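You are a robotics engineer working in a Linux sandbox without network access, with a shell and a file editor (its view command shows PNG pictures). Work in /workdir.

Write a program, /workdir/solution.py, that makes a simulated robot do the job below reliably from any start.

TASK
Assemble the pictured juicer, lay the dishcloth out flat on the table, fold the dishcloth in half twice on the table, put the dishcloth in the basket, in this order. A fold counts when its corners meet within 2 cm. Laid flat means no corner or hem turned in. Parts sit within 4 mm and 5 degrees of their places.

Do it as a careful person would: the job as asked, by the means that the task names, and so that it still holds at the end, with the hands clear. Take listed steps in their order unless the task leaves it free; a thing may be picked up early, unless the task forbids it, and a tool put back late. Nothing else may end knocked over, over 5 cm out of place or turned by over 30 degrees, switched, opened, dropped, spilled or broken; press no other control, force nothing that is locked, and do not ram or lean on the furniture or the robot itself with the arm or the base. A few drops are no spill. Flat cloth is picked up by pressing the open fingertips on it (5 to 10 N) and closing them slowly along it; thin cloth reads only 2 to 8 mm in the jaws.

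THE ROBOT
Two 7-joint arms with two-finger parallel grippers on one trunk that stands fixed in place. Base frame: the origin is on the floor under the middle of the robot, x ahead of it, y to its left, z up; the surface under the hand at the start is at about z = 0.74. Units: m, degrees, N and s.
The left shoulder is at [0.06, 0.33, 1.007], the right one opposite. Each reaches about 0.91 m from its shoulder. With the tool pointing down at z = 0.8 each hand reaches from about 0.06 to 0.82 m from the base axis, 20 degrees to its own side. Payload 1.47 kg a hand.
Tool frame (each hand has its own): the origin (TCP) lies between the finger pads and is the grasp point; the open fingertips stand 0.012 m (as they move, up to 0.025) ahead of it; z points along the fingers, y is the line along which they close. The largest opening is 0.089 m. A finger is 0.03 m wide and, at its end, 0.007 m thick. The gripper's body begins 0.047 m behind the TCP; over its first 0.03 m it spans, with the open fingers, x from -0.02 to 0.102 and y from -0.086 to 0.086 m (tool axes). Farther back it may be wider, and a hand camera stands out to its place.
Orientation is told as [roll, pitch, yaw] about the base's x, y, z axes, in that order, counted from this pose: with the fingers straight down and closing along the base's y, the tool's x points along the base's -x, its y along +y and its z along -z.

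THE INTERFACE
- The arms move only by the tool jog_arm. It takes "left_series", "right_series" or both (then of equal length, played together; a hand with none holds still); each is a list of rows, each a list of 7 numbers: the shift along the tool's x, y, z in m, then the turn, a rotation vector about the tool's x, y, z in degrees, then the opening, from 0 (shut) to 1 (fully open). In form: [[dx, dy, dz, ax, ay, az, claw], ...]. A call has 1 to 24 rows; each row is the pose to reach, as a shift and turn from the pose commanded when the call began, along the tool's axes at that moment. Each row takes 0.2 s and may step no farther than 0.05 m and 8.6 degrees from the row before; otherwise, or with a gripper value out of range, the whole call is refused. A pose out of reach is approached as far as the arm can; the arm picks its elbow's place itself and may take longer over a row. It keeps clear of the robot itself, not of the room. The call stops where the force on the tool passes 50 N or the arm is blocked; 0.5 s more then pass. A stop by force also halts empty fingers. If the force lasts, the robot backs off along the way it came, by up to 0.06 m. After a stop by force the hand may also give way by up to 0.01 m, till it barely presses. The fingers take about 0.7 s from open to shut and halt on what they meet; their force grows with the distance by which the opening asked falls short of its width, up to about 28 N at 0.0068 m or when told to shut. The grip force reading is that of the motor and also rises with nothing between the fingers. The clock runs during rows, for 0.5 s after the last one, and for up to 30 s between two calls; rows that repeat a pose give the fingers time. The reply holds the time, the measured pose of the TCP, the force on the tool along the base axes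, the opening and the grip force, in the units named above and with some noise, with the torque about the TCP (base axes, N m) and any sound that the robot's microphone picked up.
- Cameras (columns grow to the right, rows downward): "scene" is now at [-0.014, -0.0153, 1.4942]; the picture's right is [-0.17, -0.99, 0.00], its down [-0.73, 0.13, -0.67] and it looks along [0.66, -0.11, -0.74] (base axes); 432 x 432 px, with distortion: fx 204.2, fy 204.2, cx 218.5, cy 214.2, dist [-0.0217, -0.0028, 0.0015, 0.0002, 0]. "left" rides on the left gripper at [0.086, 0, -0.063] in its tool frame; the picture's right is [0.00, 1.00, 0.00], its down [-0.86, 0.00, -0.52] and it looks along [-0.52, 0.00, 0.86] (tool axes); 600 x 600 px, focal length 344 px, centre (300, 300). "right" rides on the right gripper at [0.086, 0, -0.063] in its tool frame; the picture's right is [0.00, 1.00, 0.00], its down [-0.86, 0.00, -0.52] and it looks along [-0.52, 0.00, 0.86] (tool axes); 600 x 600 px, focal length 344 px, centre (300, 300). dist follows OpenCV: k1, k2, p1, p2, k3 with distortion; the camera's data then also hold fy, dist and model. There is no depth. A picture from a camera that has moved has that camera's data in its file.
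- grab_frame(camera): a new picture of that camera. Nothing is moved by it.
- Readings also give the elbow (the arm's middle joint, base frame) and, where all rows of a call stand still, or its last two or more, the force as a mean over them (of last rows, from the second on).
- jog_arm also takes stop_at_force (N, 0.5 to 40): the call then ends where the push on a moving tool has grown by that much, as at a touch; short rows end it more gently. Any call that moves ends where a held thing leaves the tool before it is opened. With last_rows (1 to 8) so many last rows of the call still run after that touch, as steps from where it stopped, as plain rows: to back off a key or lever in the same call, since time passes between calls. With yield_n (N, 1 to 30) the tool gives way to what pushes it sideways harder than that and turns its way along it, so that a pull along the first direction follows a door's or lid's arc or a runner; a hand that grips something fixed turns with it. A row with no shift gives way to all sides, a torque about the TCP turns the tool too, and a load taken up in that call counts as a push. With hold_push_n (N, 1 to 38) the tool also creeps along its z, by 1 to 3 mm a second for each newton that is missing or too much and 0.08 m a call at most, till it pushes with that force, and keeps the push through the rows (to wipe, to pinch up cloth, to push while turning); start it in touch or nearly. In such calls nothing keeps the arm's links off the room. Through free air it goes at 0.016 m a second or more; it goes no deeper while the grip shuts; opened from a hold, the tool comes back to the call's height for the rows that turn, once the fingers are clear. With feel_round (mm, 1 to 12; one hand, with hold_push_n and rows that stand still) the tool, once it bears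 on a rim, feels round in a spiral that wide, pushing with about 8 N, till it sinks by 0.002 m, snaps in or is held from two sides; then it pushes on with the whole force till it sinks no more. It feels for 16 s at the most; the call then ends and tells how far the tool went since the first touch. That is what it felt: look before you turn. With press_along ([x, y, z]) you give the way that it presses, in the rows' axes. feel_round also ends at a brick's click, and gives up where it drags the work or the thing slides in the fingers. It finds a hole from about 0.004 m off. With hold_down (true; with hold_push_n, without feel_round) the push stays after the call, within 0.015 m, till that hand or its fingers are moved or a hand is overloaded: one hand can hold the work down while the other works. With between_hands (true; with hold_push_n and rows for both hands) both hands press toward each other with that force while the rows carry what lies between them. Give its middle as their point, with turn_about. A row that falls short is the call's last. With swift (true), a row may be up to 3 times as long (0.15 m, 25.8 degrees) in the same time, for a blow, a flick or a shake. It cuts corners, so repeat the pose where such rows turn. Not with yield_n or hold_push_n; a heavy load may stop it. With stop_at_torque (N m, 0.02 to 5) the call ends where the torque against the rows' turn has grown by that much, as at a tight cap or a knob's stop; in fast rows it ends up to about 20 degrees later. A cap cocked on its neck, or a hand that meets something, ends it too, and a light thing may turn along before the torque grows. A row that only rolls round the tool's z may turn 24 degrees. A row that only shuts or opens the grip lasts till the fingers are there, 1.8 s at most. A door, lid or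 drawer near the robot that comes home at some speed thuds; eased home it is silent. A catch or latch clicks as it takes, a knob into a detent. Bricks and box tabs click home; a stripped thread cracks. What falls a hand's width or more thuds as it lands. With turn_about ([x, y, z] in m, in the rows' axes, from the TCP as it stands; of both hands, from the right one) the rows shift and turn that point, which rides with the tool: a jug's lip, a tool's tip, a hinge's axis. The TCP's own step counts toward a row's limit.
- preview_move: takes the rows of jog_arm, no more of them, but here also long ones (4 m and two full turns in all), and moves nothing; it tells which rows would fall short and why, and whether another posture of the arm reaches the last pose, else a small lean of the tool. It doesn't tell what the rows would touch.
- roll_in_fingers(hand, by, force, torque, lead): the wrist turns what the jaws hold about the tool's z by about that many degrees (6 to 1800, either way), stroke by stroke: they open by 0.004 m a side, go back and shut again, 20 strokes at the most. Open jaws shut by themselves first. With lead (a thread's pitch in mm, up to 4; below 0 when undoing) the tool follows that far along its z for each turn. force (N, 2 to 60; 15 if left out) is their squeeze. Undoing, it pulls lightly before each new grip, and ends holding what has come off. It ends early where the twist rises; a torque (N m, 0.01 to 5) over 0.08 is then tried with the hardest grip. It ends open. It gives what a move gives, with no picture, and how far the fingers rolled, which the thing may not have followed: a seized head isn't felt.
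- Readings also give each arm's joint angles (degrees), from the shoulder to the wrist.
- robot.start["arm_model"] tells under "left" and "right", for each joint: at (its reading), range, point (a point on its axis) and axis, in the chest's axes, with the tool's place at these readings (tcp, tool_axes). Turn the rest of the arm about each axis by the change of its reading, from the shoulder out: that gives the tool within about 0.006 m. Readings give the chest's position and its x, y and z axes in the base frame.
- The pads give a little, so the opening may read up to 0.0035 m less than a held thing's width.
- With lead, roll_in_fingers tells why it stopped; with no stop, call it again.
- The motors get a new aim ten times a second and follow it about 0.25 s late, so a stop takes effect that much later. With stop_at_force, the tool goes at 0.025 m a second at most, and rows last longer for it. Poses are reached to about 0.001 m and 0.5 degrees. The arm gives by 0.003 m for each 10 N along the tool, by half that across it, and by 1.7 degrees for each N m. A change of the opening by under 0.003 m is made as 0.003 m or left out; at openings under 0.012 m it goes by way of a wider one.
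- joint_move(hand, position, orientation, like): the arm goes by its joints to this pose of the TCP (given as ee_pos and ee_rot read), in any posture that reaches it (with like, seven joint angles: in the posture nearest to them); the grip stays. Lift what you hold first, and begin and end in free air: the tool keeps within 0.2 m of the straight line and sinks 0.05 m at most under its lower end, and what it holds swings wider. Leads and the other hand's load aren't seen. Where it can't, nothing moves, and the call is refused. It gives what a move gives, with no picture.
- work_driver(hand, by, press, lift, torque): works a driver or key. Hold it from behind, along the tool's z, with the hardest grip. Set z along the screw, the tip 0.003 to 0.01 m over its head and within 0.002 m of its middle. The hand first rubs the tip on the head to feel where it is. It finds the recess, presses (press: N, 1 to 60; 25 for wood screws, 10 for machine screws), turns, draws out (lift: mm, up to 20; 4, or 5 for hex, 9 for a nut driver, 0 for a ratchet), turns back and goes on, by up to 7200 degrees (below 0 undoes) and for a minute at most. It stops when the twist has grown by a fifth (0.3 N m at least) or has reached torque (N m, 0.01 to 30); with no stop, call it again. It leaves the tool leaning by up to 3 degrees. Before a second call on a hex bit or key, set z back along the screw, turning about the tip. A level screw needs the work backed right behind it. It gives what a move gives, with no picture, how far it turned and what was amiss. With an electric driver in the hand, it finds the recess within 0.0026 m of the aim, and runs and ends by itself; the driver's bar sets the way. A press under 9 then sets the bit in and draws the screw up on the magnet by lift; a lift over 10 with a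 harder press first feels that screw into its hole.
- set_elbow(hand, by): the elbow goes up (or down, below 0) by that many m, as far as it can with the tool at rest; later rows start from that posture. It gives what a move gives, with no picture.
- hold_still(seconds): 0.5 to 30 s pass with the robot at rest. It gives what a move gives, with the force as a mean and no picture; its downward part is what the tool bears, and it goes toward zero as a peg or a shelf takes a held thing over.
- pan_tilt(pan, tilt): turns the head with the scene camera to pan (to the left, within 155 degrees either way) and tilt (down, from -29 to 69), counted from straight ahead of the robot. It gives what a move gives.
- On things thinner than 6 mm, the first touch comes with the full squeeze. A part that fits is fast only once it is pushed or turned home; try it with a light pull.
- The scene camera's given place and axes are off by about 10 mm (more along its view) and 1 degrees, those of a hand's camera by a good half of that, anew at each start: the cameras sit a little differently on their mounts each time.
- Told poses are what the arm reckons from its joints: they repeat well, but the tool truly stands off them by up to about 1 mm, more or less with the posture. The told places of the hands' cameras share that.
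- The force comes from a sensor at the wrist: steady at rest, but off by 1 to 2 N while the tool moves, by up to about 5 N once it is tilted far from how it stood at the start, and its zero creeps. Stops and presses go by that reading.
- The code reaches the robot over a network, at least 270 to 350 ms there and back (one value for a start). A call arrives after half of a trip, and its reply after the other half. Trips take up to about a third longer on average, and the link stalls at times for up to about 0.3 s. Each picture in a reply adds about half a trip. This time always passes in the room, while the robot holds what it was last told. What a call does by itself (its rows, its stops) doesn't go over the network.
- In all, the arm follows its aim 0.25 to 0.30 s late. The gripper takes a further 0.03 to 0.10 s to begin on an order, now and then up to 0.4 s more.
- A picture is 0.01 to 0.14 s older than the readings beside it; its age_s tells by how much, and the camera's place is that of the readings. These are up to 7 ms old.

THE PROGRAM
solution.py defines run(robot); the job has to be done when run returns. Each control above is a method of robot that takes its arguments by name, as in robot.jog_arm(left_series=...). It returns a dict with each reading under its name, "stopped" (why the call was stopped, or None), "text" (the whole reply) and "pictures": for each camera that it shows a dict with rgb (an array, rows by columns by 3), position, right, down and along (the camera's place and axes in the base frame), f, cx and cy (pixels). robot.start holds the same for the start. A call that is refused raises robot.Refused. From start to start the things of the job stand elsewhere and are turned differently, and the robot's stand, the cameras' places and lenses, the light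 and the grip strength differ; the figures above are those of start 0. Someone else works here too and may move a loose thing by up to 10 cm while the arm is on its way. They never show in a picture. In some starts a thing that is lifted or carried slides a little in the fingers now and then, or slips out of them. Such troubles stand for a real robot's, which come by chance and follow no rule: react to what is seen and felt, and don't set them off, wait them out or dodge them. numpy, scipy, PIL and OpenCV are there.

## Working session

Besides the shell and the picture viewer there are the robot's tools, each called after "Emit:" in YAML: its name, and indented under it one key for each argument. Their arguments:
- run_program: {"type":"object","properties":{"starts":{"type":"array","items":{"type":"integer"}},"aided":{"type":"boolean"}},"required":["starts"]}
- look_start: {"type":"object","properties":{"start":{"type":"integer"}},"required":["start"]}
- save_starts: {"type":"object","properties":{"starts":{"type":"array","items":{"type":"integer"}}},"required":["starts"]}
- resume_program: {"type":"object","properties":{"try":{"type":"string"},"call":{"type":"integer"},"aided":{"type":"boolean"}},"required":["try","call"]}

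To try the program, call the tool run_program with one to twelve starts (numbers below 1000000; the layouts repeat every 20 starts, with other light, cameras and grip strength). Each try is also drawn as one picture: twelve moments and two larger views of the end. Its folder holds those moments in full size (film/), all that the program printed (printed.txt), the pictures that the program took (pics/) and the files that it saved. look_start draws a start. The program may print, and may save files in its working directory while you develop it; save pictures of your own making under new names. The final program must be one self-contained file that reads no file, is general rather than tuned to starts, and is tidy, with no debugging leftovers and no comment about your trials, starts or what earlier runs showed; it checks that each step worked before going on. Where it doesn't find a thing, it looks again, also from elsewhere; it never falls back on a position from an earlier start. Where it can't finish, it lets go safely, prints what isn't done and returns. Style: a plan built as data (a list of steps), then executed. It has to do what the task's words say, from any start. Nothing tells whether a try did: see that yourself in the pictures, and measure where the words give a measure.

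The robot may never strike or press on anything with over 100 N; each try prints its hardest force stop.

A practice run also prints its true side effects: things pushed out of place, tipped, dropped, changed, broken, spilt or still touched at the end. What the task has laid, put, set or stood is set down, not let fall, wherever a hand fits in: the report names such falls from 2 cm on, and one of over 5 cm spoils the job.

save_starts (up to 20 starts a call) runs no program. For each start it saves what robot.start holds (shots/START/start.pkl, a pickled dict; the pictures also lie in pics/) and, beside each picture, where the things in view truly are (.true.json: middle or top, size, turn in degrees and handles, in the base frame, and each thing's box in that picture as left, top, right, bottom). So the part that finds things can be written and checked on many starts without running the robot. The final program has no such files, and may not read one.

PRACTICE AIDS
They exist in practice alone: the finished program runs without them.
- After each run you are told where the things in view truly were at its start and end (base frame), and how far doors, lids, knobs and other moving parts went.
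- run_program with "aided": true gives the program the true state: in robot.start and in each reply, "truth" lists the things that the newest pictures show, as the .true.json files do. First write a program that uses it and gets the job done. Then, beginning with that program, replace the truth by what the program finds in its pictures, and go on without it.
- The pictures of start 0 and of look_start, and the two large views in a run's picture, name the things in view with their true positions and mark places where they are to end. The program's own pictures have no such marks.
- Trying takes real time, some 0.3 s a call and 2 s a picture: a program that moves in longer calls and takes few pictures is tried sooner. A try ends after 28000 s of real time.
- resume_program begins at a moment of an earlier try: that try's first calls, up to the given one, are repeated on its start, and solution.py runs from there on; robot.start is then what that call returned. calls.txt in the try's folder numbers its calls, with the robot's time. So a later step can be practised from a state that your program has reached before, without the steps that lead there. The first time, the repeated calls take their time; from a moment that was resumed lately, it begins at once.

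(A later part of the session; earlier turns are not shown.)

```bash
cd /workdir && cat src/b_parts.py src/d_outline.py; cat dev/build.sh dev/ed.py
```

```text
# ---------------------------------------------------------------- finding the juicer's parts

TRAY = TABLE + 0.004


@dataclass(frozen=True)
class Part:
    """A round part.  Its rings are given by radius and height over its foot, in mm.

    edges are (radius, height, weight); a weight below zero marks a ring of radial slots.
    patches are (colour, radius, height, weight); below zero, the colour must be absent.
    """
    name: str
    radius: float
    height: float
    edges: tuple
    patches: tuple


STAND = Part("stand", 0.066, 0.028,
             ((59.5, 27.5, 0.35), (53.25, 27, 0.25), (65, 12, 0.2), (66, 0, 0.2), (51, 16, 0.2)),
             (("green", 56, 28, 0.4), ("green", 62, 14, 0.4), ("green", 76, 14, -0.8)))
CUP = Part("cup", 0.0555, 0.075, ((55.5, 75, 0.4), (52, 74.5, 0.4), (47, 5, 0.3), (50, 0.5, 0.3)),
           (("pale", 20, 5, 0.2),))
STRAINER = Part("strainer", 0.06, 0.026,
                ((60.25, 15.5, 0.3), (50.25, 25.5, 0.2), (53.25, 25, 0.15), (46.75, 4, 0.1),
                 (36, 4, -0.35)),
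                (("pale", 20, 4, 0.15), ("pale", 56, 16, 0.15)))
SIEVE = Part("sieve", 0.045, 0.026, ((45.25, 2, 0.45), (31, 2.5, 0.45), (38.25, 3, -0.1)),
             (("orange", 32.5, 2, 0.3), ("orange", 43.5, 2, 0.3), ("orange", 20, 2, -0.3),
              ("orange", 54, 2, -0.3)))
LIME = Part("lime cone", 0.019, 0.034, ((19.25, 8, 0.8), (8, 26.5, 0.1), (2, 33.5, 0.1)),
            (("green", 14, 15, 0.4), ("green", 3, 30, 0.2), ("green", 27, 8, -0.6)))
LEMON = Part("lemon cone", 0.029, 0.054, ((29, 10, 0.85), (2, 54, 0.15)),
             (("yellow", 23, 20, 0.4), ("yellow", 8, 42, 0.2), ("yellow", 39, 8, -0.6)))
DOME = Part("dome", 0.0595, 0.069,
            ((59, 30.5, 0.35), (39.75, 51, 0.3), (12, 54, 0.4), (5, 68.5, 0.2)),
            (("pale", 25, 51, 0.2),))
GRIP = Part("grip", 0.0145, 0.023, ((15, 15, 0.45), (12.25, 22, 0.55)),
            (("yellow", 10, 23, 0.6), ("yellow", 23, 15, -0.6)))
PARTS = (STAND, LEMON, SIEVE, LIME, GRIP, STRAINER, DOME, CUP)


@dataclass(frozen=True)
class Sighting:
    """The middle of a part's foot, its lean as a rotation vector, and how well it fitted."""
    foot: np.ndarray
    score: float = 0.0
    tilt: tuple = (0.0, 0.0)

    @property
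    def axes(self):
        return turn([*self.tilt, 0.0])


def circle(count):
    angles = np.linspace(0, 2 * np.pi, count, endpoint=False)
    return np.column_stack([np.cos(angles), np.sin(angles), np.zeros(count)])


SPOKES = circle(90)


def ring_kernels(radius, step):
    """Filters that average along a ring: plainly, and against its doubled normal angle."""
    reach = math.ceil(radius / step) + 1
    x, y = np.mgrid[-reach:reach + 1, -reach:reach + 1]
    weight = np.maximum(0, 1 - abs(np.hypot(x, y) - radius / step))
    weight, angle = weight / weight.sum(), np.arctan2(x, y)
    return [(weight * wave).astype(np.float32) for wave in (1, np.cos(2 * angle), np.sin(2 * angle))]


def scan_rings(part, views, foot, reach, step=0.0015, taken=()):
    """The place within reach of a foot, and at its height, where the part fits best.

    It does not stand in the places that are taken, given as (foot, radius).
    """
    margin = part.radius + 0.014
    grid = Map(foot, np.add(reach, margin), step)
    total, count = 0, 0
    for view in views:
        score = 0
        for radius, z, weight in part.edges:
            field = edge_field(grid.of(view, view.light, foot[2] + z / 1000), 0.02)
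            _, cosine, sine = ring_kernels(radius / 1000, step)
            score += weight * (cv2.filter2D(field[..., 0], -1, cosine)
                               + cv2.filter2D(field[..., 1], -1, sine))
        for colour, radius, z, weight in part.patches:
            seen = grid.of(view, view.colours[colour], foot[2] + z / 1000)
            score += weight * cv2.filter2D(seen, -1, ring_kernels(radius / 1000, step)[0])
        unhidden = grid.of(view, view.unhidden, foot[2] + part.height / 2)
        shown = cv2.blur(unhidden, (2 * round(part.radius / step) + 1,) * 2) ** 2
        total, count = total + shown * score, count + shown
    scores = np.where((abs(grid.xy - foot[:2]) <= reach).all(2), total / (count + 0.3), -1)
    for other, radius in taken:
        scores[np.linalg.norm(grid.xy - other[:2], axis=2) < radius] = -1
    return Sighting(np.r_[grid.peak(scores), foot[2]], float(scores.max()))


def ring_score(part, view, field, seen):
    """How well the part's rings, where it is supposed to be, lie on a view's edges."""
    radii, heights, weights = np.array(part.edges, float).T
    points = (radii[:, None, None] * SPOKES + heights[:, None, None] * UP) / 1000 @ seen.axes.T + seen.foot
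    pixels, edge = view.pixels(points), view.sample(field, points)
    run = np.roll(pixels, 1, 1) - np.roll(pixels, -1, 1)
    angle = 2 * np.arctan2(run[..., 0], -run[..., 1])
    return weights @ (edge[..., 0] * np.cos(angle) + edge[..., 1] * np.sin(angle)).mean(1)


def fit_rings(part, view, guess, free=2):
    """Lay the part's rings on a view's edges; two free numbers fit its place, five also its height and lean."""
    scale = np.array([0.001, 0.001, 0.001, 1.0, 1.0])
    numbers = np.r_[guess.foot, guess.tilt] / scale

    def sighting(values):
        values = np.r_[values, numbers[free:]] * scale
        return Sighting(values[:3], tilt=tuple(values[3:].tolist()))

    for blur, stride in ((2.0, 1.5), (0.6, 0.4)):
        field = cv2.GaussianBlur(view.edges, (0, 0), blur)
        simplex = numbers[:free] + stride * np.vstack([np.zeros(free), np.eye(free)])
        best = minimize(lambda values: -ring_score(part, view, field, sighting(values)), numbers[:free],
                        method="Nelder-Mead", options={"initial_simplex": simplex, "xatol": 0.04, "fatol": 1e-3})
        numbers[:free] = best.x
    return replace(sighting(best.x), score=-float(best.fun))


def best_bearing(views, images, seen, points, weights):
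    """The turn about a part's axis at which weighted points (mm) meet the highest values."""
    angles = np.arange(-180, 180, 0.5)
    places = np.einsum("tab,pb->tpa", turn(angles[:, None] * UP), np.array(points) / 1000)
    places = places @ seen.axes.T + seen.foot
    score = 0
    for view, image in zip(views, images):
        shown = view.sample(view.unhidden, places).min(1) > 0.9
        if shown.any():
            values = view.sample(image, places) @ weights
            score += np.where(shown, values - np.median(values[shown]), 0)
    return float(angles[np.argmax(score)])


def handle_bearing(views, cup):
    """Where the cup's white handle points."""
    path = ((62, 64), (68, 64), (74, 63), (80, 60), (84, 52), (85, 44))
    points = [(r, side, z) for side in (-2, 2, -13, 13) for r, z in path]
    images = [view.light[..., 2].copy() for view in views]
    return best_bearing(views, images, cup, points, np.repeat([1, 1, -1, -1], len(path)))


def tab_bearing(views, sieve):
    """Where one of the sieve's two upright tabs stands."""
    points = list(itertools.product((-43, -40, -37, -34, 34, 37, 40, 43), (-1, 1), (9, 14, 19, 24)))
    images = [np.clip(view.tint[0], 0.3, 0.9) for view in views]
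    return best_bearing(views, images, sieve, points, np.ones(len(points)))


def support(part, views, seen):
    """The height of what a part stands on: the bare table or the tray."""
    around = np.r_[seen.foot[:2], TABLE] + circle(36) * (part.radius + 0.012)
    wood, pale = (sum(view.sample(view.colours[name], around).sum() for view in views)
                  for name in ("wood", "pale"))
    return TABLE if wood > pale else TRAY


# ---------------------------------------------------------------- finding the cloth and the basket

CLOTH_SIZE = np.array([0.396, 0.294])
BASKET_SIZE = np.array([0.264, 0.214])
BASKET_FLOOR = TABLE + 0.005
BASKET_RIM = TABLE + 0.04
SPACING = 0.002


@dataclass(frozen=True)
class Corner:
    """A vertex of an outline, the ways that its sides run, and how true a corner it looks.

    With a sense, it is a plain spot of a hem, and its ways lead along the hem and into the cloth.
    """
    place: np.ndarray
    onward: np.ndarray
    backward: np.ndarray
    quality: float
    sense: int = 0


@dataclass(frozen=True)
class Hem:
    """Spots of one hem for the two hands; of what is not between them, `share` lies beyond the left one."""
    left: Corner
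    right: Corner
    share: float
    long: bool


def flawless(*flaws):
    return 1 / (1 + sum(flaw ** 2 for flaw in flaws))


class Outline:
    """The cloth's outline on the table, counter-clockwise, as all the views agree on it."""

    def __init__(self, views, centre, half=0.42, step=0.001, z=TABLE + 0.002):
        grid = Map(centre, half, step)
        reds = np.array([grid.of(view, view.colours["red"], z) for view in views])
        shown = np.array([grid.of(view, view.unhidden, z) for view in views]) > 0.9
        anywhere = (reds * shown).max(0)
        everywhere = np.where(shown, reds, 1).min(0) * shown.any(0)
        mask = (cv2.GaussianBlur(everywhere, (0, 0), 1.0) > 0.5).astype(np.uint8)
        contours = cv2.findContours(mask, cv2.RETR_EXTERNAL, cv2.CHAIN_APPROX_NONE)[0]
        contour = max(contours, key=cv2.contourArea, default=np.zeros((1, 1, 2), np.int32))
        self.openness = cv2.contourArea(contour) * step ** 2 / CLOTH_SIZE.prod()
        if self.openness < 0.025:
            raise Trouble("the dishcloth is not to be seen")
        cells = contour[:, 0, ::-1]
        self.whole = bool(cv2.erode(shown.any(0).astype(np.uint8), np.ones((7, 7)))[tuple(cells.T)].all())
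        parallax = cv2.distanceTransform((anywhere > 0.5).astype(np.uint8), cv2.DIST_L2, 3)
        points = np.c_[grid.origin + step * cells, step * parallax[tuple(cells.T)]]
        points = gaussian_filter1d(points, 1.5, axis=0, mode="wrap")
        run = np.r_[0, np.cumsum(np.linalg.norm(np.diff(points[:, :2], axis=0), axis=1))]
        even = np.column_stack([np.interp(np.arange(0, run[-1], SPACING), run, column) for column in points.T])
        self.points, self.raised = even[:, :2], even[:, 2]
        (x, y), _, angle = cv2.minAreaRect(self.points.astype(np.float32))
        self.centre, self.askew = np.array([x, y]), wrap(angle, 90)

    def index_of(self, place):
        return int(np.argmin(np.linalg.norm(self.points - place, axis=1)))

    def side(self, index, sense):
        """The line through the next points in one sense: its middle, way, bend and height."""
        near = (index + sense * np.arange(3, 19)) % len(self.points)
        middle = self.points[near].mean(0)
        _, spread, axes = np.linalg.svd(self.points[near] - middle)
        way = axes[0] * np.sign(axes[0] @ (middle - self.points[index]))
        return middle, way, spread[1] / 4, self.raised[near].mean()

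    def corner(self, index):
        """Fit a corner to the outline on both sides of one of its points."""
        (first, second), (onward, backward), bends, heights = zip(self.side(index, 1), self.side(index, -1))
        skew = wrap(bearing(backward) - bearing(onward) - 90)
        place = first + onward * np.linalg.lstsq(np.c_[onward, -backward], second - first)[0][0]
        blunt = np.linalg.norm(self.points - place, axis=1).min()
        return Corner(place if blunt < 0.005 else self.points[index], onward, backward,
                      flawless(skew / 20, sum(bends) / 0.002, blunt / 0.006, sum(heights) / 0.014))

    def hem_spot(self, index, sense):
        _, way, bend, height = self.side(index, sense)
        return Corner(self.points[index], way, sense * across(way), flawless(bend / 0.001, height / 0.004), sense)

    def hem_from(self, corner, sense):
        """Spots along the outline from a corner, as far as it keeps its direction."""
        start, last = self.index_of(corner.place), corner.onward if sense > 0 else corner.backward
        for count in range(20, int(CLOTH_SIZE[0] / SPACING), 5):
            spot = self.hem_spot((start + sense * count) % len(self.points), -sense)
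            if -spot.onward @ last < 0.95 or -spot.onward @ unit(spot.place - corner.place) < 0.85:
                return
            last = -spot.onward
            yield spot

    def far_hem(self, inset):
        """Spots of the far long hem, clear of its corners and of a flap at the left; None unless it lies open."""
        right, left = (corner.place for corner in self.quad[2:])
        lack = max(CLOTH_SIZE[0] - length(left - right), 0)
        if self.openness < 0.72 or lack > 0.038:
            return None
        along, aside = unit(left - right), max(inset, lack)
        return Hem(self.hem_spot(self.index_of(left - aside * along), -1),
                   self.hem_spot(self.index_of(right + inset * along), 1),
                   (aside + lack) / (aside + lack + inset), long=True)

    def hem_between(self, *spots):
        """The hem that two spots share; the rest of it lies beyond the one that is less of a corner."""
        left, right = sorted(spots, key=lambda spot: spot.place @ toward(-45))
        along, ends = unit(right.place - left.place), [(spot.quality * (not spot.sense)) ** 2 for spot in (left, right)]
        oblong = np.ptp(self.points @ along) > np.ptp(self.points @ across(along)) + 0.03
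        long = oblong if self.openness > 0.6 else bearing(along) < -70
        return Hem(left, right, ends[1] / sum(ends), long)

    def likely_hems(self):
        """Stretches of the outline that may be hems, each with its merit."""
        for first, second in itertools.permutations(self.corners, 2):
            way = unit(second.place - first.place)
            bulge = ((first.place - self.points) @ across(way)).max()
            facing = ramp(min(first.onward @ way, -second.backward @ way), 0.3, 0.8)
            yield self.hem_between(first, second), facing * ramp(bulge, 0.07, 0.02)
        for corner, sense in itertools.product(self.corners, (1, -1)):
            for spot in self.hem_from(corner, sense):
                yield self.hem_between(corner, spot), 0.35 * ramp(length(spot.place - corner.place), 0.05, 0.3)

    def same_as(self, corner):
        """This outline's corner or spot that matches one seen before, else that one itself."""
        if corner.sense:
            seen = self.hem_spot(self.index_of(corner.place), corner.sense)
        else:
            seen = min(self.corners, key=lambda each: length(each.place - corner.place))
        return seen if length(seen.place - corner.place) < 0.06 and seen.onward @ corner.onward > 0.6 else corner

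    def shows_in(self, view):
        """Whether the cloth still lies as it did."""
        normals = np.gradient(self.points, axis=0)[:, ::-1] * (-1, 1) / SPACING
        rings = np.array([np.c_[self.points + aside * normals, np.full(len(normals), TABLE + 0.002)]
                          for aside in (0.007, -0.014)])
        shown = view.sample(view.unhidden, rings).min(0) > 0.9
        inside, outside = view.sample(view.colours["red"], rings)[:, shown] > 0.5
        log("shows", shown.sum(), (inside & ~outside).mean())
        return (inside & ~outside).sum() >= 0.75 * shown.sum()

    @cached_property
    def corners(self):
        """The chief vertices of the outline's hull, counter-clockwise."""
        hull = sorted(cv2.convexHull(self.points.astype(np.float32), returnPoints=False).ravel())
        while len(hull) > 3:
            here = self.points[hull]
            before, after = np.roll(here, 1, 0) - here, np.roll(here, -1, 0) - here
            heights = (abs(before[:, 0] * after[:, 1] - before[:, 1] * after[:, 0])
                       / np.linalg.norm(after - before, axis=1))
            if heights.min() > 0.012:
                break
            del hull[np.argmin(heights)]
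        return [max((self.corner((index + shift) % len(self.points)) for shift in range(-8, 9, 2)),
                    key=lambda corner: corner.quality) for index in hull]

    @cached_property
    def quad(self):
        """The corners at the near left, the near right, the far right and the far left."""
        return [max(self.corners, key=lambda corner: corner.place @ toward(self.askew + angle))
                for angle in (135, 225, 315, 45)]

    @cached_property
    def frame(self):
        """Where the lines through its four sides meet, in the order of the quad."""
        corners, lines = [corner.place for corner in self.quad], []
        for start, end in zip(corners, corners[1:] + corners[:1]):
            side = end - start
            along, aside = ((self.points - start) @ np.c_[side, across(side)] / (side @ side + 1e-9)).T
            near = (abs(along - 0.5) < 0.42) & (abs(aside) * length(side) < 0.025)
            if near.sum() < 10 or length(side) < 0.08:
                raise Trouble("the dishcloth has lost its shape")
            slope, offset = np.polyfit(along[near], aside[near], 1)
            lines.append(np.cross(np.r_[start + offset * across(side), 1],
                                  np.r_[end + (offset + slope) * across(side), 1]))
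        meets = np.cross(np.roll(lines, 1, 0), lines)
        return meets[:, :2] / meets[:, 2:]

    @cached_property
    def sides(self):
        return np.roll(self.frame, -1, 0) - self.frame

    @cached_property
    def cuts(self):
        """How far each corner of the frame lies from the outline."""
        return np.linalg.norm(self.points - self.frame[:, None], axis=2).min(1)

    def curls(self):
        """The corners of the frame that it falls short of, their ways outward and what they lack."""
        return [(corner, unit(unit(self.sides[count - 1]) - unit(self.sides[count])), cut)
                for count, (corner, cut) in enumerate(zip(self.frame, self.cuts)) if cut > 0.007]

    def ends(self, way):
        """The middles of two opposite sides, the second of them this way."""
        middles = (self.frame + np.roll(self.frame, 1, 0)) / 2
        ahead = int(np.argmax((middles - self.centre) @ way / np.linalg.norm(middles - self.centre, axis=1)))
        return middles[ahead - 2], middles[ahead]

    def fills(self, size, under, over, stray):
        """Whether its frame has this size along y and x, give or take, and it strays no farther from that."""
        with suppress(Trouble):
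            excess = np.linalg.norm(self.sides, axis=1).reshape(2, 2) - size
            depths = np.min([(self.points - corner) @ across(unit(side))
                             for corner, side in zip(self.frame, self.sides)], 0)
            log("frame", excess.ravel(), self.cuts, abs(depths).max().round(4))
            return (-np.array(under) < excess).all() and (excess < over).all() and max(*self.cuts, *abs(depths)) < stray
        return False


@dataclass(frozen=True)
class Basket:
    centre: np.ndarray
    yaw: float

    def front(self):
        """The least x of its rim."""
        return self.centre[0] - (BASKET_SIZE / 2 - 0.02) @ abs(toward(self.yaw)) - 0.02

    def near_rim(self, aside):
        """A spot of the rim's near side, this far from its middle."""
        return self.centre + aside * toward(self.yaw) - (BASKET_SIZE[1] / 2 - 0.004) * toward(self.yaw + 90)

    def distance(self, xy):
        """How far points lie outside the rim; below zero, inside it."""
        local = (xy - self.centre) @ np.column_stack([toward(self.yaw), toward(self.yaw + 90)])
        beyond = abs(local) - BASKET_SIZE / 2 + 0.02
        return np.linalg.norm(np.maximum(beyond, 0), axis=-1) + np.minimum(beyond.max(-1), 0) - 0.02


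def blend(grid, views, images, z):
    """The mean of what the views show on a grid."""
    shown = [grid.of(view, view.unhidden, z) > 0.99 for view in views]
    shown = [cv2.erode(each.astype(np.float32), np.ones((5, 5)))[..., None] for each in shown]
    return sum(each * np.atleast_3d(image) for each, image in zip(shown, images)) / (sum(shown) + 0.3)


def find_basket(views, centre, half, step=0.003):
    """The basket, by the edges of its rim and its golden colour."""
    grid, patch = Map(centre, np.add(half, 0.18), step), Map((0, 0), 0.18, step)
    edges = blend(grid, views, [edge_field(grid.of(view, view.light, BASKET_RIM), 0.04) for view in views],
                  BASKET_RIM)
    wicker = blend(grid, views, [grid.of(view, view.colours["wicker"], BASKET_RIM) for view in views],
                   BASKET_RIM)[..., 0]
    found = []
    for yaw in range(-180, 0, 3):
        distance = Basket(np.zeros(2), yaw).distance(patch.xy).astype(np.float32)
        angle = 2 * np.arctan2(*np.gradient(distance))
        rim, inside, around = (zone.astype(np.float32) / zone.sum() for zone in (
            abs(distance + 0.004) < 0.006, abs(distance + 0.02) < 0.015, abs(distance - 0.025) < 0.01))
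        score = (cv2.filter2D(edges[..., 0], -1, rim * np.cos(angle))
                 + cv2.filter2D(edges[..., 1], -1, rim * np.sin(angle))
                 + cv2.filter2D(wicker, -1, 0.5 * (inside - around)))
        found.append((float(score.max()), Basket(grid.peak(score), yaw)))
    score, basket = max(found, key=lambda each: each[0])
    log("basket", score, basket)
    if score < 0.3:
        raise Trouble("the basket is not to be seen")
    return basket


def table_corner(views):
    """The table's near edge and its right end: where along x and along y the bright top begins."""
    def brink(grid, axis):
        steps = [np.gradient(grid.of(view, view.light[..., 0].copy(), TABLE), axis=axis) for view in views]
        profile = np.clip(blend(grid, views, steps, TABLE), -0.3, 0.3).sum((1 - axis, 2))
        return float(grid.origin[axis] + grid.step * np.argmax(profile))

    edge = brink(Map((0.3, -0.25), (0.18, 0.3), 0.002), 0)
    return edge, brink(Map((edge + 0.09, -0.7), (0.06, 0.15), 0.002), 1)
#!/bin/bash
# build.sh [experiment file]: with a file, a practice build; without, the final program
cd /workdir
if [ -n "$1" ]; then cat src/*.py dev/hook.py "$1" > solution.py; else cat src/*.py | grep -v '^ *log(' > solution.py; fi
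python3 -m py_compile solution.py && rm -rf __pycache__
class Ed:
    def __init__(s,f): s.f='/workdir/'+f; s.s=open(s.f).read()
    def between(s,a,b):
        assert s.s.count(a)==1,(s.s.count(a),a); i=s.s.index(a); return s.s[i:s.s.index(b,i)] if b else s.s[i:]
    def rep(s,old,new):
        assert s.s.count(old)==1,(s.s.count(old),old[:70]); s.s=s.s.replace(old,new); open(s.f,'w').write(s.s)
    def cut(s,a,b,new): s.rep(s.between(a,b),new)
```

```bash
cd /workdir && wc -l src/*.py && sed -n 1,420p src/e_cloth.py
```

```text
   525 src/a_base.py
   164 src/b_parts.py
   347 src/c_juicer.py
   273 src/d_outline.py
   689 src/e_cloth.py
    68 src/f_plan.py
  2066 total


# ---------------------------------------------------------------- handling the cloth

PINCH_OPENING = 0.042
PINCH_FORCE = 8
PINCH_PITCHES = (0, 6, -6, 12, -12, 18, -18)
HEM_DEPTH = -0.005
TOP_LAYER_DEPTH = 0.014
CORNER_INSETS = (0.011, 0.024, 0.04, 0.055)
JUICER_SHAPE = ((0.095, TABLE + 0.11), (0.068, TABLE + 0.15), (0.03, TABLE + 0.18))
SHELF_FRONT = 0.27
HANG_HEIGHT = TABLE + 0.39
CLEAR_OF_ARMS = 0.25
TRAILS = {"left": ((0.15, -0.27), (0.15, -0.03)), "right": ((0.15, -0.43), (0.15, -0.03))}
RIDGE_INSET = 0.016
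RIDGE_RISE = ((-0.03, 0.056), (-0.06, 0.104), (-0.09, 0.136), (-0.12, 0.147))
RIDGE_FALL = ((-0.075, 0.13), (-0.035, 0.102), (-0.005, 0.065), (0.015, 0.028), (0.025, 0.012))
SLIDE_OPENING = 0.05
SLIDE_INSET = 0.095
BESIDE_BASE = -0.518
STOW_ASIDES = (0.022, 0.012)
OVERHANG = 0.027
SCOOP_DEPTH = 0.021
SCOOP_LEAN = 45
SCOOP_PATH = ((-0.06, 0.03), (-0.06, -0.04), (-0.007, -0.04), (-0.006, 0.0))
STOW_LEANS = (4, 22)
STOW_PLACE = 0.74
STOW_YAW = -100
RIM_OPENING = 0.034
ROUNDS = 30


@dataclass(frozen=True)
class Pinch:
    """The open hand's pose on the cloth, and how it shifts as the fingers shut."""
    tool: np.ndarray
    draw: np.ndarray


def hem_pinch(hem, inward, yaw, depth, lean, pitch):
    """A pinch that draws the outer finger in from `depth` inside a hem, at a yaw near the given one."""
    yaw += wrap(bearing(across(inward)) - yaw, 180)
    tool = tips_at(hem + (depth + PINCH_OPENING / 2) * inward, TABLE + FINGER_WIDTH / 2 * abs(toward(pitch)[1]),
                   yaw, pitch * toward(yaw) + lean * inward, PINCH_OPENING)
    return Pinch(tool, PINCH_OPENING / 2 * inward)


def tips_of(tool, opening=0.0):
    """A tool's pose, moved to the middle between its fingertips."""
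    return tool + np.r_[tip_ahead(opening) * axes_of(tool)[:, 2], 0, 0, 0]


def laying_curve(drop, room, power=1.4):
    """How far back and how high a hand passes so that hanging cloth comes to lie behind it.

    What `room` there is beyond the cloth's `drop` goes into drawing it along, first and last.
    """
    angles, last = np.linspace(0, math.pi / 2, 15), np.clip((room - drop) / 2, 0, 0.025)
    run = min(room, drop)
    curve = np.c_[last + run * (1 - np.sin(angles) ** (2 / power)), (drop - 0.02) * np.cos(angles) ** (2 / power)]
    return np.vstack([(room, curve[0, 1]), curve, (0, 0)])


class Cloth:
    """The dishcloth, its basket, and both hands' work on them."""

    def __init__(self, body, juicer):
        self.body, self.juicer = body, juicer
        self.outline = self.basket = self.basket_home = self.edge = self.end = None
        self.pinches, self.tried, self.perch, self.depth = {}, [], 0.0, HEM_DEPTH
        self.rounds, self.asides = iter(range(ROUNDS)), None

    # Looking

    def search(self):
        """Find the cloth, the basket and the table's near right corner from high above."""
        self.body.park("left")
        views = survey(self.body, "right", CLOTH_SURVEY)
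        self.basket = find_basket(views, (0.75, -0.3), (0.22, 0.25))
        self.basket_home = self.basket_home or self.basket
        self.edge, self.end = table_corner(views)
        log("table", self.edge, self.end)
        self.outline = Outline(views, (0.45, -0.3), step=0.002)

    def views_of(self, xy, *stations):
        """Pictures by the right hand from stations (shift, slant), with the left hand out of the way."""
        if self.body.aim["left"][1] < 0.3:
            self.body.park("left")
        tools = [viewpoint(np.r_[xy + shift, TABLE], 0.46, 180, slant) for shift, slant in stations]
        return self.body.survey("right", map(self.body.arms["right"].nearest, tools))

    def look(self):
        """Measure the cloth's outline from two sides; look farther afield if it is not to be seen."""
        for _ in range(3):
            views = self.views_of(self.outline.centre, ((-0.1, -0.08), 15), ((-0.1, 0.08), 31))
            try:
                self.outline = Outline(views, self.outline.centre)
            except Trouble:
                self.search()
                continue
            log("look", SPY.outline(self.outline))
            if self.outline.whole:
                return self.outline
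        raise Trouble("the dishcloth is not to be seen as a whole")

    def corner_below(self, hand, corner):
        """A corner as the hovering hand sees it."""
        seen = Outline([self.body.look(hand)], corner.place, half=0.1).same_as(corner)
        log("below", hand, corner.place, seen is not corner and (seen.place, round(seen.quality, 2)), SPY.cloth())
        return seen

    # Pinching

    def clearance(self, tool, opening):
        """The hand's distance from the juicer, the basket's wall and the shelf at the table's end."""
        points = hand_points(tool, opening)
        radial = np.linalg.norm(points[:, :2] - self.juicer.seen[STAND].foot[:2], axis=1)
        gaps = [np.maximum(radial - radius, points[:, 2] - top) for radius, top in JUICER_SHAPE]
        gaps.append(np.maximum(abs(self.basket.distance(points[:, :2]) + 0.008) - 0.008,
                               points[:, 2] - BASKET_RIM - 0.005))
        gaps.append(np.maximum(points[:, 1] - self.end + 0.01, self.edge + SHELF_FRONT - points[:, 0]))
        return float(np.min(gaps))

    def plan_corner(self, hand, corner, yaw, deeper=0.0, lean=2):
        """A pinch with room and reach on that side of a corner which runs along the yaw, or None."""
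        arm = self.body.arms[hand]
        hem, side = sorted((corner.onward, corner.backward), key=lambda way: -abs(way @ toward(yaw)))
        inward = across(hem) * np.sign(across(hem) @ side)
        for extra, inset, pitch in itertools.product((0, 0.01, 0.02), CORNER_INSETS, PINCH_PITCHES):
            if pitch * toward(yaw) @ hem > 0:
                inset += 0.01  # The fingertips touch with that edge alone which is next to the corner.
            pinch = hem_pinch(corner.place + inset * hem, inward, yaw, self.depth + deeper + extra, lean, pitch)
            if (not arm.strain(pinch.tool) and not arm.strain(shifted(pinch.tool, z=0.08))
                    and self.clearance(pinch.tool, PINCH_OPENING) > 0.004 and self.body.reaches(hand, pinch.tool)):
                return pinch
        return None

    def hover(self, hand, tool, opening=PINCH_OPENING, elbow_out=0.0):
        body, level = self.body, self.juicer.level()
        above = body.arms[hand].nearest(at_height(tool, level + 0.05))
        if elbow_out and body.arms[hand].solve(above, elbow_out=elbow_out) is not None:
            body.swing(hand, above, elbow_out)
        body.travel(hand, shifted(tool, z=0.08), level, opening)

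    def pinch(self, pinches):
        """Press the open fingertips on the cloth and shut them slowly; tell whether they all hold it."""
        body, shares = self.body, np.r_[np.zeros(7), np.linspace(0, 1, 12)]
        self.pinches.update(pinches)
        body.follow({hand: [shifted(pinch.tool, z=0.04), shifted(pinch.tool, z=0.012)]
                     for hand, pinch in pinches.items()}, step=0.02)
        body.follow({hand: [np.r_[shifted(body.aim[hand], share * pinch.draw), (1 - share) * PINCH_OPENING]
                            for share in shares] for hand, pinch in pinches.items()},
                    wait=2, hold_push_n=PINCH_FORCE, press_along=(-UP @ axes_of(body.aim[min(pinches)])).tolist())
        self.perch = max(body.tool(hand)[2] - pinch.tool[2] for hand, pinch in pinches.items())
        for _ in range(2):
            if not body.follow({hand: [np.r_[shifted(pinch.tool, pinch.draw, 0.012), 0]]
                                for hand, pinch in pinches.items()}, wait=1):
                break
        log("pinched", [(hand, body.width(hand)) for hand in pinches], SPY.cloth())
        if all(map(self.holds, pinches)):
            return True
        body.follow({hand: [np.r_[body.aim[hand], PINCH_OPENING]] for hand in pinches}, wait=3)
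        body.follow({hand: [shifted(pinch.tool, z=0.08)] for hand, pinch in pinches.items()})
        return False

    def holds(self, hand):
        return self.body.opening[hand] == 0 and 0.0007 < self.body.width(hand) < 0.02

    def take_corner(self, hand, corner, yaw, elbow_out=0.0):
        """Look at a corner from close by and pinch it; try deeper, or leaning if a finger rested on a ridge."""
        self.hover(hand, self.plan_corner(hand, corner, yaw).tool, elbow_out=elbow_out)
        deeper, lean = 0.0, 2
        for _ in range(3):
            corner = self.corner_below(hand, corner)
            pinch = self.plan_corner(hand, corner, yaw, deeper, lean)
            if not pinch:
                break
            if self.pinch({hand: pinch}):
                return
            if self.perch > 0.004:
                lean = min(lean + math.degrees(self.perch / PINCH_OPENING), 16)
            else:
                deeper, lean = deeper + 0.007, 2
        raise Trouble(f"the {hand} hand has not got hold of the dishcloth")

    # Carrying

    def tips(self, hand):
        return tips_of(self.body.aim[hand])

    def holding_pose(self, hand, tips):
        return self.body.arms[hand].leaning(tips[:2], tips[2], tips[5], tips[3:5])

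    def carry(self, ways, **options):
        """Lead the fingertips that hold the cloth through poses."""
        tools = {hand: [self.holding_pose(hand, tips) for tips in way] for hand, way in ways.items()}
        self.body.follow(tools, **options)
        stopped = str(self.body.reading["stopped"])
        if not all(map(self.holds, ways)) or "left the tool" in stopped:
            raise Trouble("the dishcloth has slipped from a hand")
        miss = max(length(self.body.tool(hand)[:3] - way[-1][:3]) for hand, way in tools.items())
        if "blocked" in stopped or "passed its limit" in stopped or (miss > 0.03 and "stop_at_force" not in options):
            raise Trouble("a hand is held up with the dishcloth")

    def hem_ways(self, span, lines):
        """Both hands' ways as they hold a hem along lines (x, y, z, direction); one behind the other, they lean apart."""
        ways = {"left": [], "right": []}
        for *middle, z, direction in lines:
            apart = ramp(direction, -90, -20) * ramp(z, TABLE + 0.06, TABLE + 0.28)
            near, far = (middle + side * span / 2 * toward(direction) for side in (-1, 1))
            ways["left"].append(pose(near, z, direction + 180, (0, -60 * apart * ramp(-near[1], 0.02, 0.35))))
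            ways["right"].append(pose(far, z, direction + 180, (15 * apart, 30 * apart)))
        return ways

    def smooth_out(self, outwards):
        """Let go by pressing on the table and pushing the hem outward with the leading finger."""
        body, shares = self.body, np.r_[np.zeros(4), np.linspace(0, 1, 12)]
        body.follow({hand: [np.r_[shifted(body.aim[hand], opening / 2 * way), opening]
                            for opening in shares * PINCH_OPENING] for hand, way in outwards.items()},
                    wait=1, hold_push_n=4)
        body.follow({hand: [shifted(body.aim[hand], z=0.06)] for hand in outwards}, step=0.015)
        log("released", SPY.cloth())

    def let_go(self, ways, opening, stroke=0.0):
        """Open with the trailing finger still, so that what was held tips over, and stroke that flat."""
        body = self.body
        body.follow({hand: [np.r_[shifted(body.aim[hand], shift * way), opening]
                            for shift in (opening / 2, opening / 2 + stroke)] for hand, way in ways.items()}, step=0.004)
        body.follow({hand: [shifted(body.aim[hand], z=0.06)] for hand in ways}, step=0.02)
        log("released", SPY.cloth())

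    def outward(self, hand):
        """Where the side of the hand is that was outside the hem as it pinched."""
        pinch = self.pinches[hand]
        return -toward(bearing(pinch.draw) + self.body.aim[hand][5] - pinch.tool[5])

    def put_down(self):
        """Trail what a hand still holds onto the table, and let go of it."""
        body, keeper = self.body, next(filter(self.holds, reversed(HANDS)), None)
        for hand in HANDS:
            if hand != keeper:
                body.grip(hand, max(body.opening[hand], PINCH_OPENING))
                body.park(hand)
        if keeper:
            if self.tips(keeper)[2] > TABLE + 0.1:
                self.trail(keeper)
            self.lead(keeper, pose(self.tips(keeper), TABLE + 0.008, body.aim[keeper][5]))
            body.grip(keeper, PINCH_OPENING)
            body.move(keeper, shifted(body.aim[keeper], z=0.06), step=0.02)
        log("released", SPY.cloth())

    def recover(self):
        """Let go of the cloth and see how it lies; if it hangs over the table's edge, slide it back first."""
        self.put_down()
        if self.look().points[:, 0].min() < self.edge - 0.016 and self.outline.centre[1] < self.lane()[0][1] + 0.07:
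            tail, head = self.outline.ends(toward(180))
            self.slide(head, unit(head - tail), head + (0.025, 0), unit(head - tail))
            self.look()

    def lead(self, hand, *way):
        """Lead one hand's fingertips through poses, or as near to them as it gets."""
        self.body.move(hand, *(self.body.arms[hand].nearest(self.holding_pose(hand, tips)) for tips in way), step=0.03)

    def trail(self, hand):
        """Draw the cloth that hangs from one hand out on the table."""
        start, end = (self.place() + shift for shift in TRAILS[hand])
        yaw, way = self.body.aim[hand][5], unit(end - start)
        self.lead(hand, *(pose(end - back * way, TABLE + 0.008 + up, yaw)
                          for back, up in laying_curve(0.4, length(end - start))))

    # Spreading

    def place(self):
        """The near left corner of the place where the cloth is to lie."""
        return np.array([max(self.edge + 0.012, CLEAR_OF_ARMS), min(self.juicer.seen[STAND].foot[1] - 0.125, -0.04)])

    def can_take(self, hem):
        """Whether both hands reach their spots, with the left one clear of the right arm."""
        yaw = bearing(hem.left.place - hem.right.place)
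        left, right = (spot.place - self.body.arms["right"].points[0, :2] for spot in (hem.left, hem.right))
        return (length(left) > 0.2 and left @ across(unit(right)) > 0.055
                and self.plan_corner("left", hem.left, yaw) and self.plan_corner("right", hem.right, yaw))

    def best_hem(self, short=False):
        """The two spots that most surely share a hem, or a short one, and that the hands can take; or None."""
        choices = []
        for hem, merit in self.outline.likely_hems():
            merit *= not (short and hem.long)
            places, apart = np.r_[hem.left.place, hem.right.place], length(hem.left.place - hem.right.place)
            merit *= hem.left.quality * hem.right.quality * ramp(apart, 0.19, 0.22) * ramp(apart, 0.415, 0.402)
            choices.append((merit * 0.5 ** sum(length(places - each) < 0.06 for each in self.tried), hem))
        for merit, hem in sorted(choices, key=lambda choice: -choice[0]):
            if merit > 0.02 and self.can_take(hem):
                log("side", round(merit, 3), hem.left.place, hem.left.sense, hem.right.place, hem.right.sense, hem.share, hem.long)
                self.tried.append(np.r_[hem.left.place, hem.right.place])
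                return hem
        return None

    def span(self):
        return length(self.tips("right")[:3] - self.tips("left")[:3])

    def tension(self):
        """How hard the hem pulls the hands together."""
        self.body.reading = self.body.robot.hold_still(seconds=0.5)
        return (self.body.force("left") - self.body.force("right")) @ unit(
            self.tips("right")[:3] - self.tips("left")[:3]) / 2

    def hang(self, direction):
        """Lift the cloth by both hands and draw its hem taut; tell how far apart they are."""
        line, span = np.r_[self.place() + (0.17, -0.12), HANG_HEIGHT, direction], min(self.span() - 0.01, 0.3)
        gaps = self.basket.distance(self.outline.points)
        away = 0.06 * (gaps.min() < 0.01) * unit(self.outline.points[gaps.argmin()] - self.basket.centre)
        self.carry({hand: [at_height(shifted(self.tips(hand), away), TABLE + up) for up in (0.03, 0.1)] + way
                    for hand, way in self.hem_ways(span, [line]).items()}, step=0.03, wait=3)
        slack = self.tension()
        log("hung", span, slack, SPY.cloth())
        for _ in range(5):
            self.carry(self.hem_ways(0.42, [line]), stop_at_force=3, step=0.01)
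            pull = self.tension() - slack
            log("stretched", self.span(), pull, SPY.cloth())
            if pull > 1 or self.span() > 0.41:
                break
        return self.span() - pull / 600 - 0.002

    def laying_ways(self, span, end, way, drop, room, skew):
        """Ways that lay the hanging cloth down toward an end line, from as far back as the left hand reaches.

        The right hand may begin farther back than the left one, by up to `skew`.
        """
        for lack in np.arange(0, 0.2, 0.01):
            run, twist = room - lack + min(lack, skew) / 2, math.degrees(math.asin(min(lack, skew) / span))
            lines = [end + np.r_[-back * way, up, -twist * back / run] for back, up in laying_curve(drop, run)]
            ways = self.hem_ways(span, [lines[0] + (0, 0, 0.04, 0), *lines])
            if not self.body.arms["left"].strain(self.holding_pose("left", ways["left"][0])):
                break
        log("room", room, lack, twist, end)
        return ways

    def ways_inward(self, span, share, flap):
        """Ways that lay the cloth in its place, by a long hem that ends on the near side."""
        wide, deep = CLOTH_SIZE
        end = np.r_[self.place() + (flap, -span / 2 - share * (wide - span)), TABLE + 0.008, -90]
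        return self.laying_ways(span, end, toward(180), deep - flap, deep + 0.05, 0.0)

    def ways_leftward(self, span, share, flap):
        """Ways that lay the cloth by a short hem, which ends as far left as the juicer leaves room for the hands."""
        wide, deep = CLOTH_SIZE
        x = max(self.edge - 0.02, CLEAR_OF_ARMS) + span / 2 + share * (deep - span)
        for y in self.place()[1] - np.arange(0, 0.035, 0.01):
            ways = self.hem_ways(span, [(x, y - PINCH_OPENING / 2, TABLE + 0.008, 0)])
            if all(self.clearance(self.holding_pose(hand, way[0]), PINCH_OPENING) > 0.008 for hand, way in ways.items()):
                break
        return self.laying_ways(span, np.array([x, y - flap, TABLE + 0.008, 0]), toward(90), wide - flap,
                                min(wide + 0.05, y - flap - self.end - 0.1), 0.45 * span)

    def shake_out(self, hem):
        """Take the cloth by two spots of a hem, let it hang and lay it down again."""
        direction = bearing(hem.right.place - hem.left.place)
        crowded = direction > -70 or not hem.long
        self.take_corner("right", hem.right, direction + 180, elbow_out=0.18 * crowded)
        if crowded:
            tips = self.tips("right")
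            self.carry({"right": [pose(tips, TABLE + 0.03, tips[5], (0, 30 * ramp(tips[1] - self.end, 0.1, 0.25)))]})
        self.take_corner("left", hem.left, direction + 180)
        span, flap = self.hang(np.clip(direction, -90, -20)), PINCH_OPENING + self.depth
        long = hem.long or span > 0.31
        way, ways = toward(180 if long else 90), (self.ways_inward if long else self.ways_leftward)(span, hem.share, flap)
        self.carry({hand: way[:1] for hand, way in ways.items()}, step=0.03, wait=4)
        log("over", SPY.cloth())
        self.carry({hand: way[1:] for hand, way in ways.items()}, step=0.045)
        log("laid", SPY.cloth())
        if long and self.outward("right") @ way < 0:
            self.let_go(dict.fromkeys(HANDS, way), PINCH_OPENING, flap + 0.016)
        else:
            self.smooth_out(dict.fromkeys(HANDS, way))

    def draw_out(self):
        """Lift the cloth with the right hand, by a corner if one can be had, and trail it onto the table."""
        for corner in sorted(self.outline.corners, key=lambda corner: -corner.quality):
            yaw = 180 + wrap(bearing(corner.onward), 180)
            if self.plan_corner("right", corner, yaw):
                log("draw", corner.place)
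                with suppress(Trouble):
                    self.take_corner("right", corner, yaw)
            if self.holds("right"):
                self.carry({"right": [at_height(self.tips("right"), HANG_HEIGHT)]}, step=0.03)
                return self.put_down()
        raise Trouble("no corner of the dishcloth can be taken")

    def look_at_basket(self):
        """Measure where the basket stands; tell the views."""
        views = self.views_of(self.basket.centre, ((0, -0.08), -10), ((0, 0.08), -15))
        self.basket = find_basket(views, self.basket.centre, 0.13)
        return views

    def move_basket(self, goal):
        """Take the basket by its near rim, clear of the cloth, and slide it until it is seen in a new place."""
        body = self.body
        for _ in range(3):
            if length(self.basket.centre - goal.centre) < 0.014 and abs(self.basket.yaw - goal.yaw) < 7:
                return
            log("nudge", goal)
            aside = max((0, 0.04, -0.04, 0.08, -0.08), key=lambda aside: min(
                0.04, np.linalg.norm(self.outline.points - self.basket.near_rim(aside), axis=1).min()))
            ends = [pose(each.near_rim(aside), BASKET_RIM - 0.014, each.yaw + 180) for each in (self.basket, goal)]
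            lean = max((self.holding_pose("right", tips)[3:5] for tips in ends), key=length)
            start, end = (tips_at(tips, tips[2], tips[5], lean) for tips in ends)
            self.hover("right", start, RIM_OPENING)
            if not body.move("right", shifted(start, z=0.03), start, stop_at_force=6):
                body.grip("right", 0, rows=4)
                log("rim", body.width("right"))
                body.move("right", *np.linspace(start, end, 9), step=0.006)
                body.grip("right", RIM_OPENING, rows=3)
            body.move("right", shifted(body.aim["right"], z=0.06))
            self.look_at_basket()

    def make_room(self):
        """Look at the basket, and slide it back as far as it stands where the cloth is to be worked."""
        self.look_at_basket()
```

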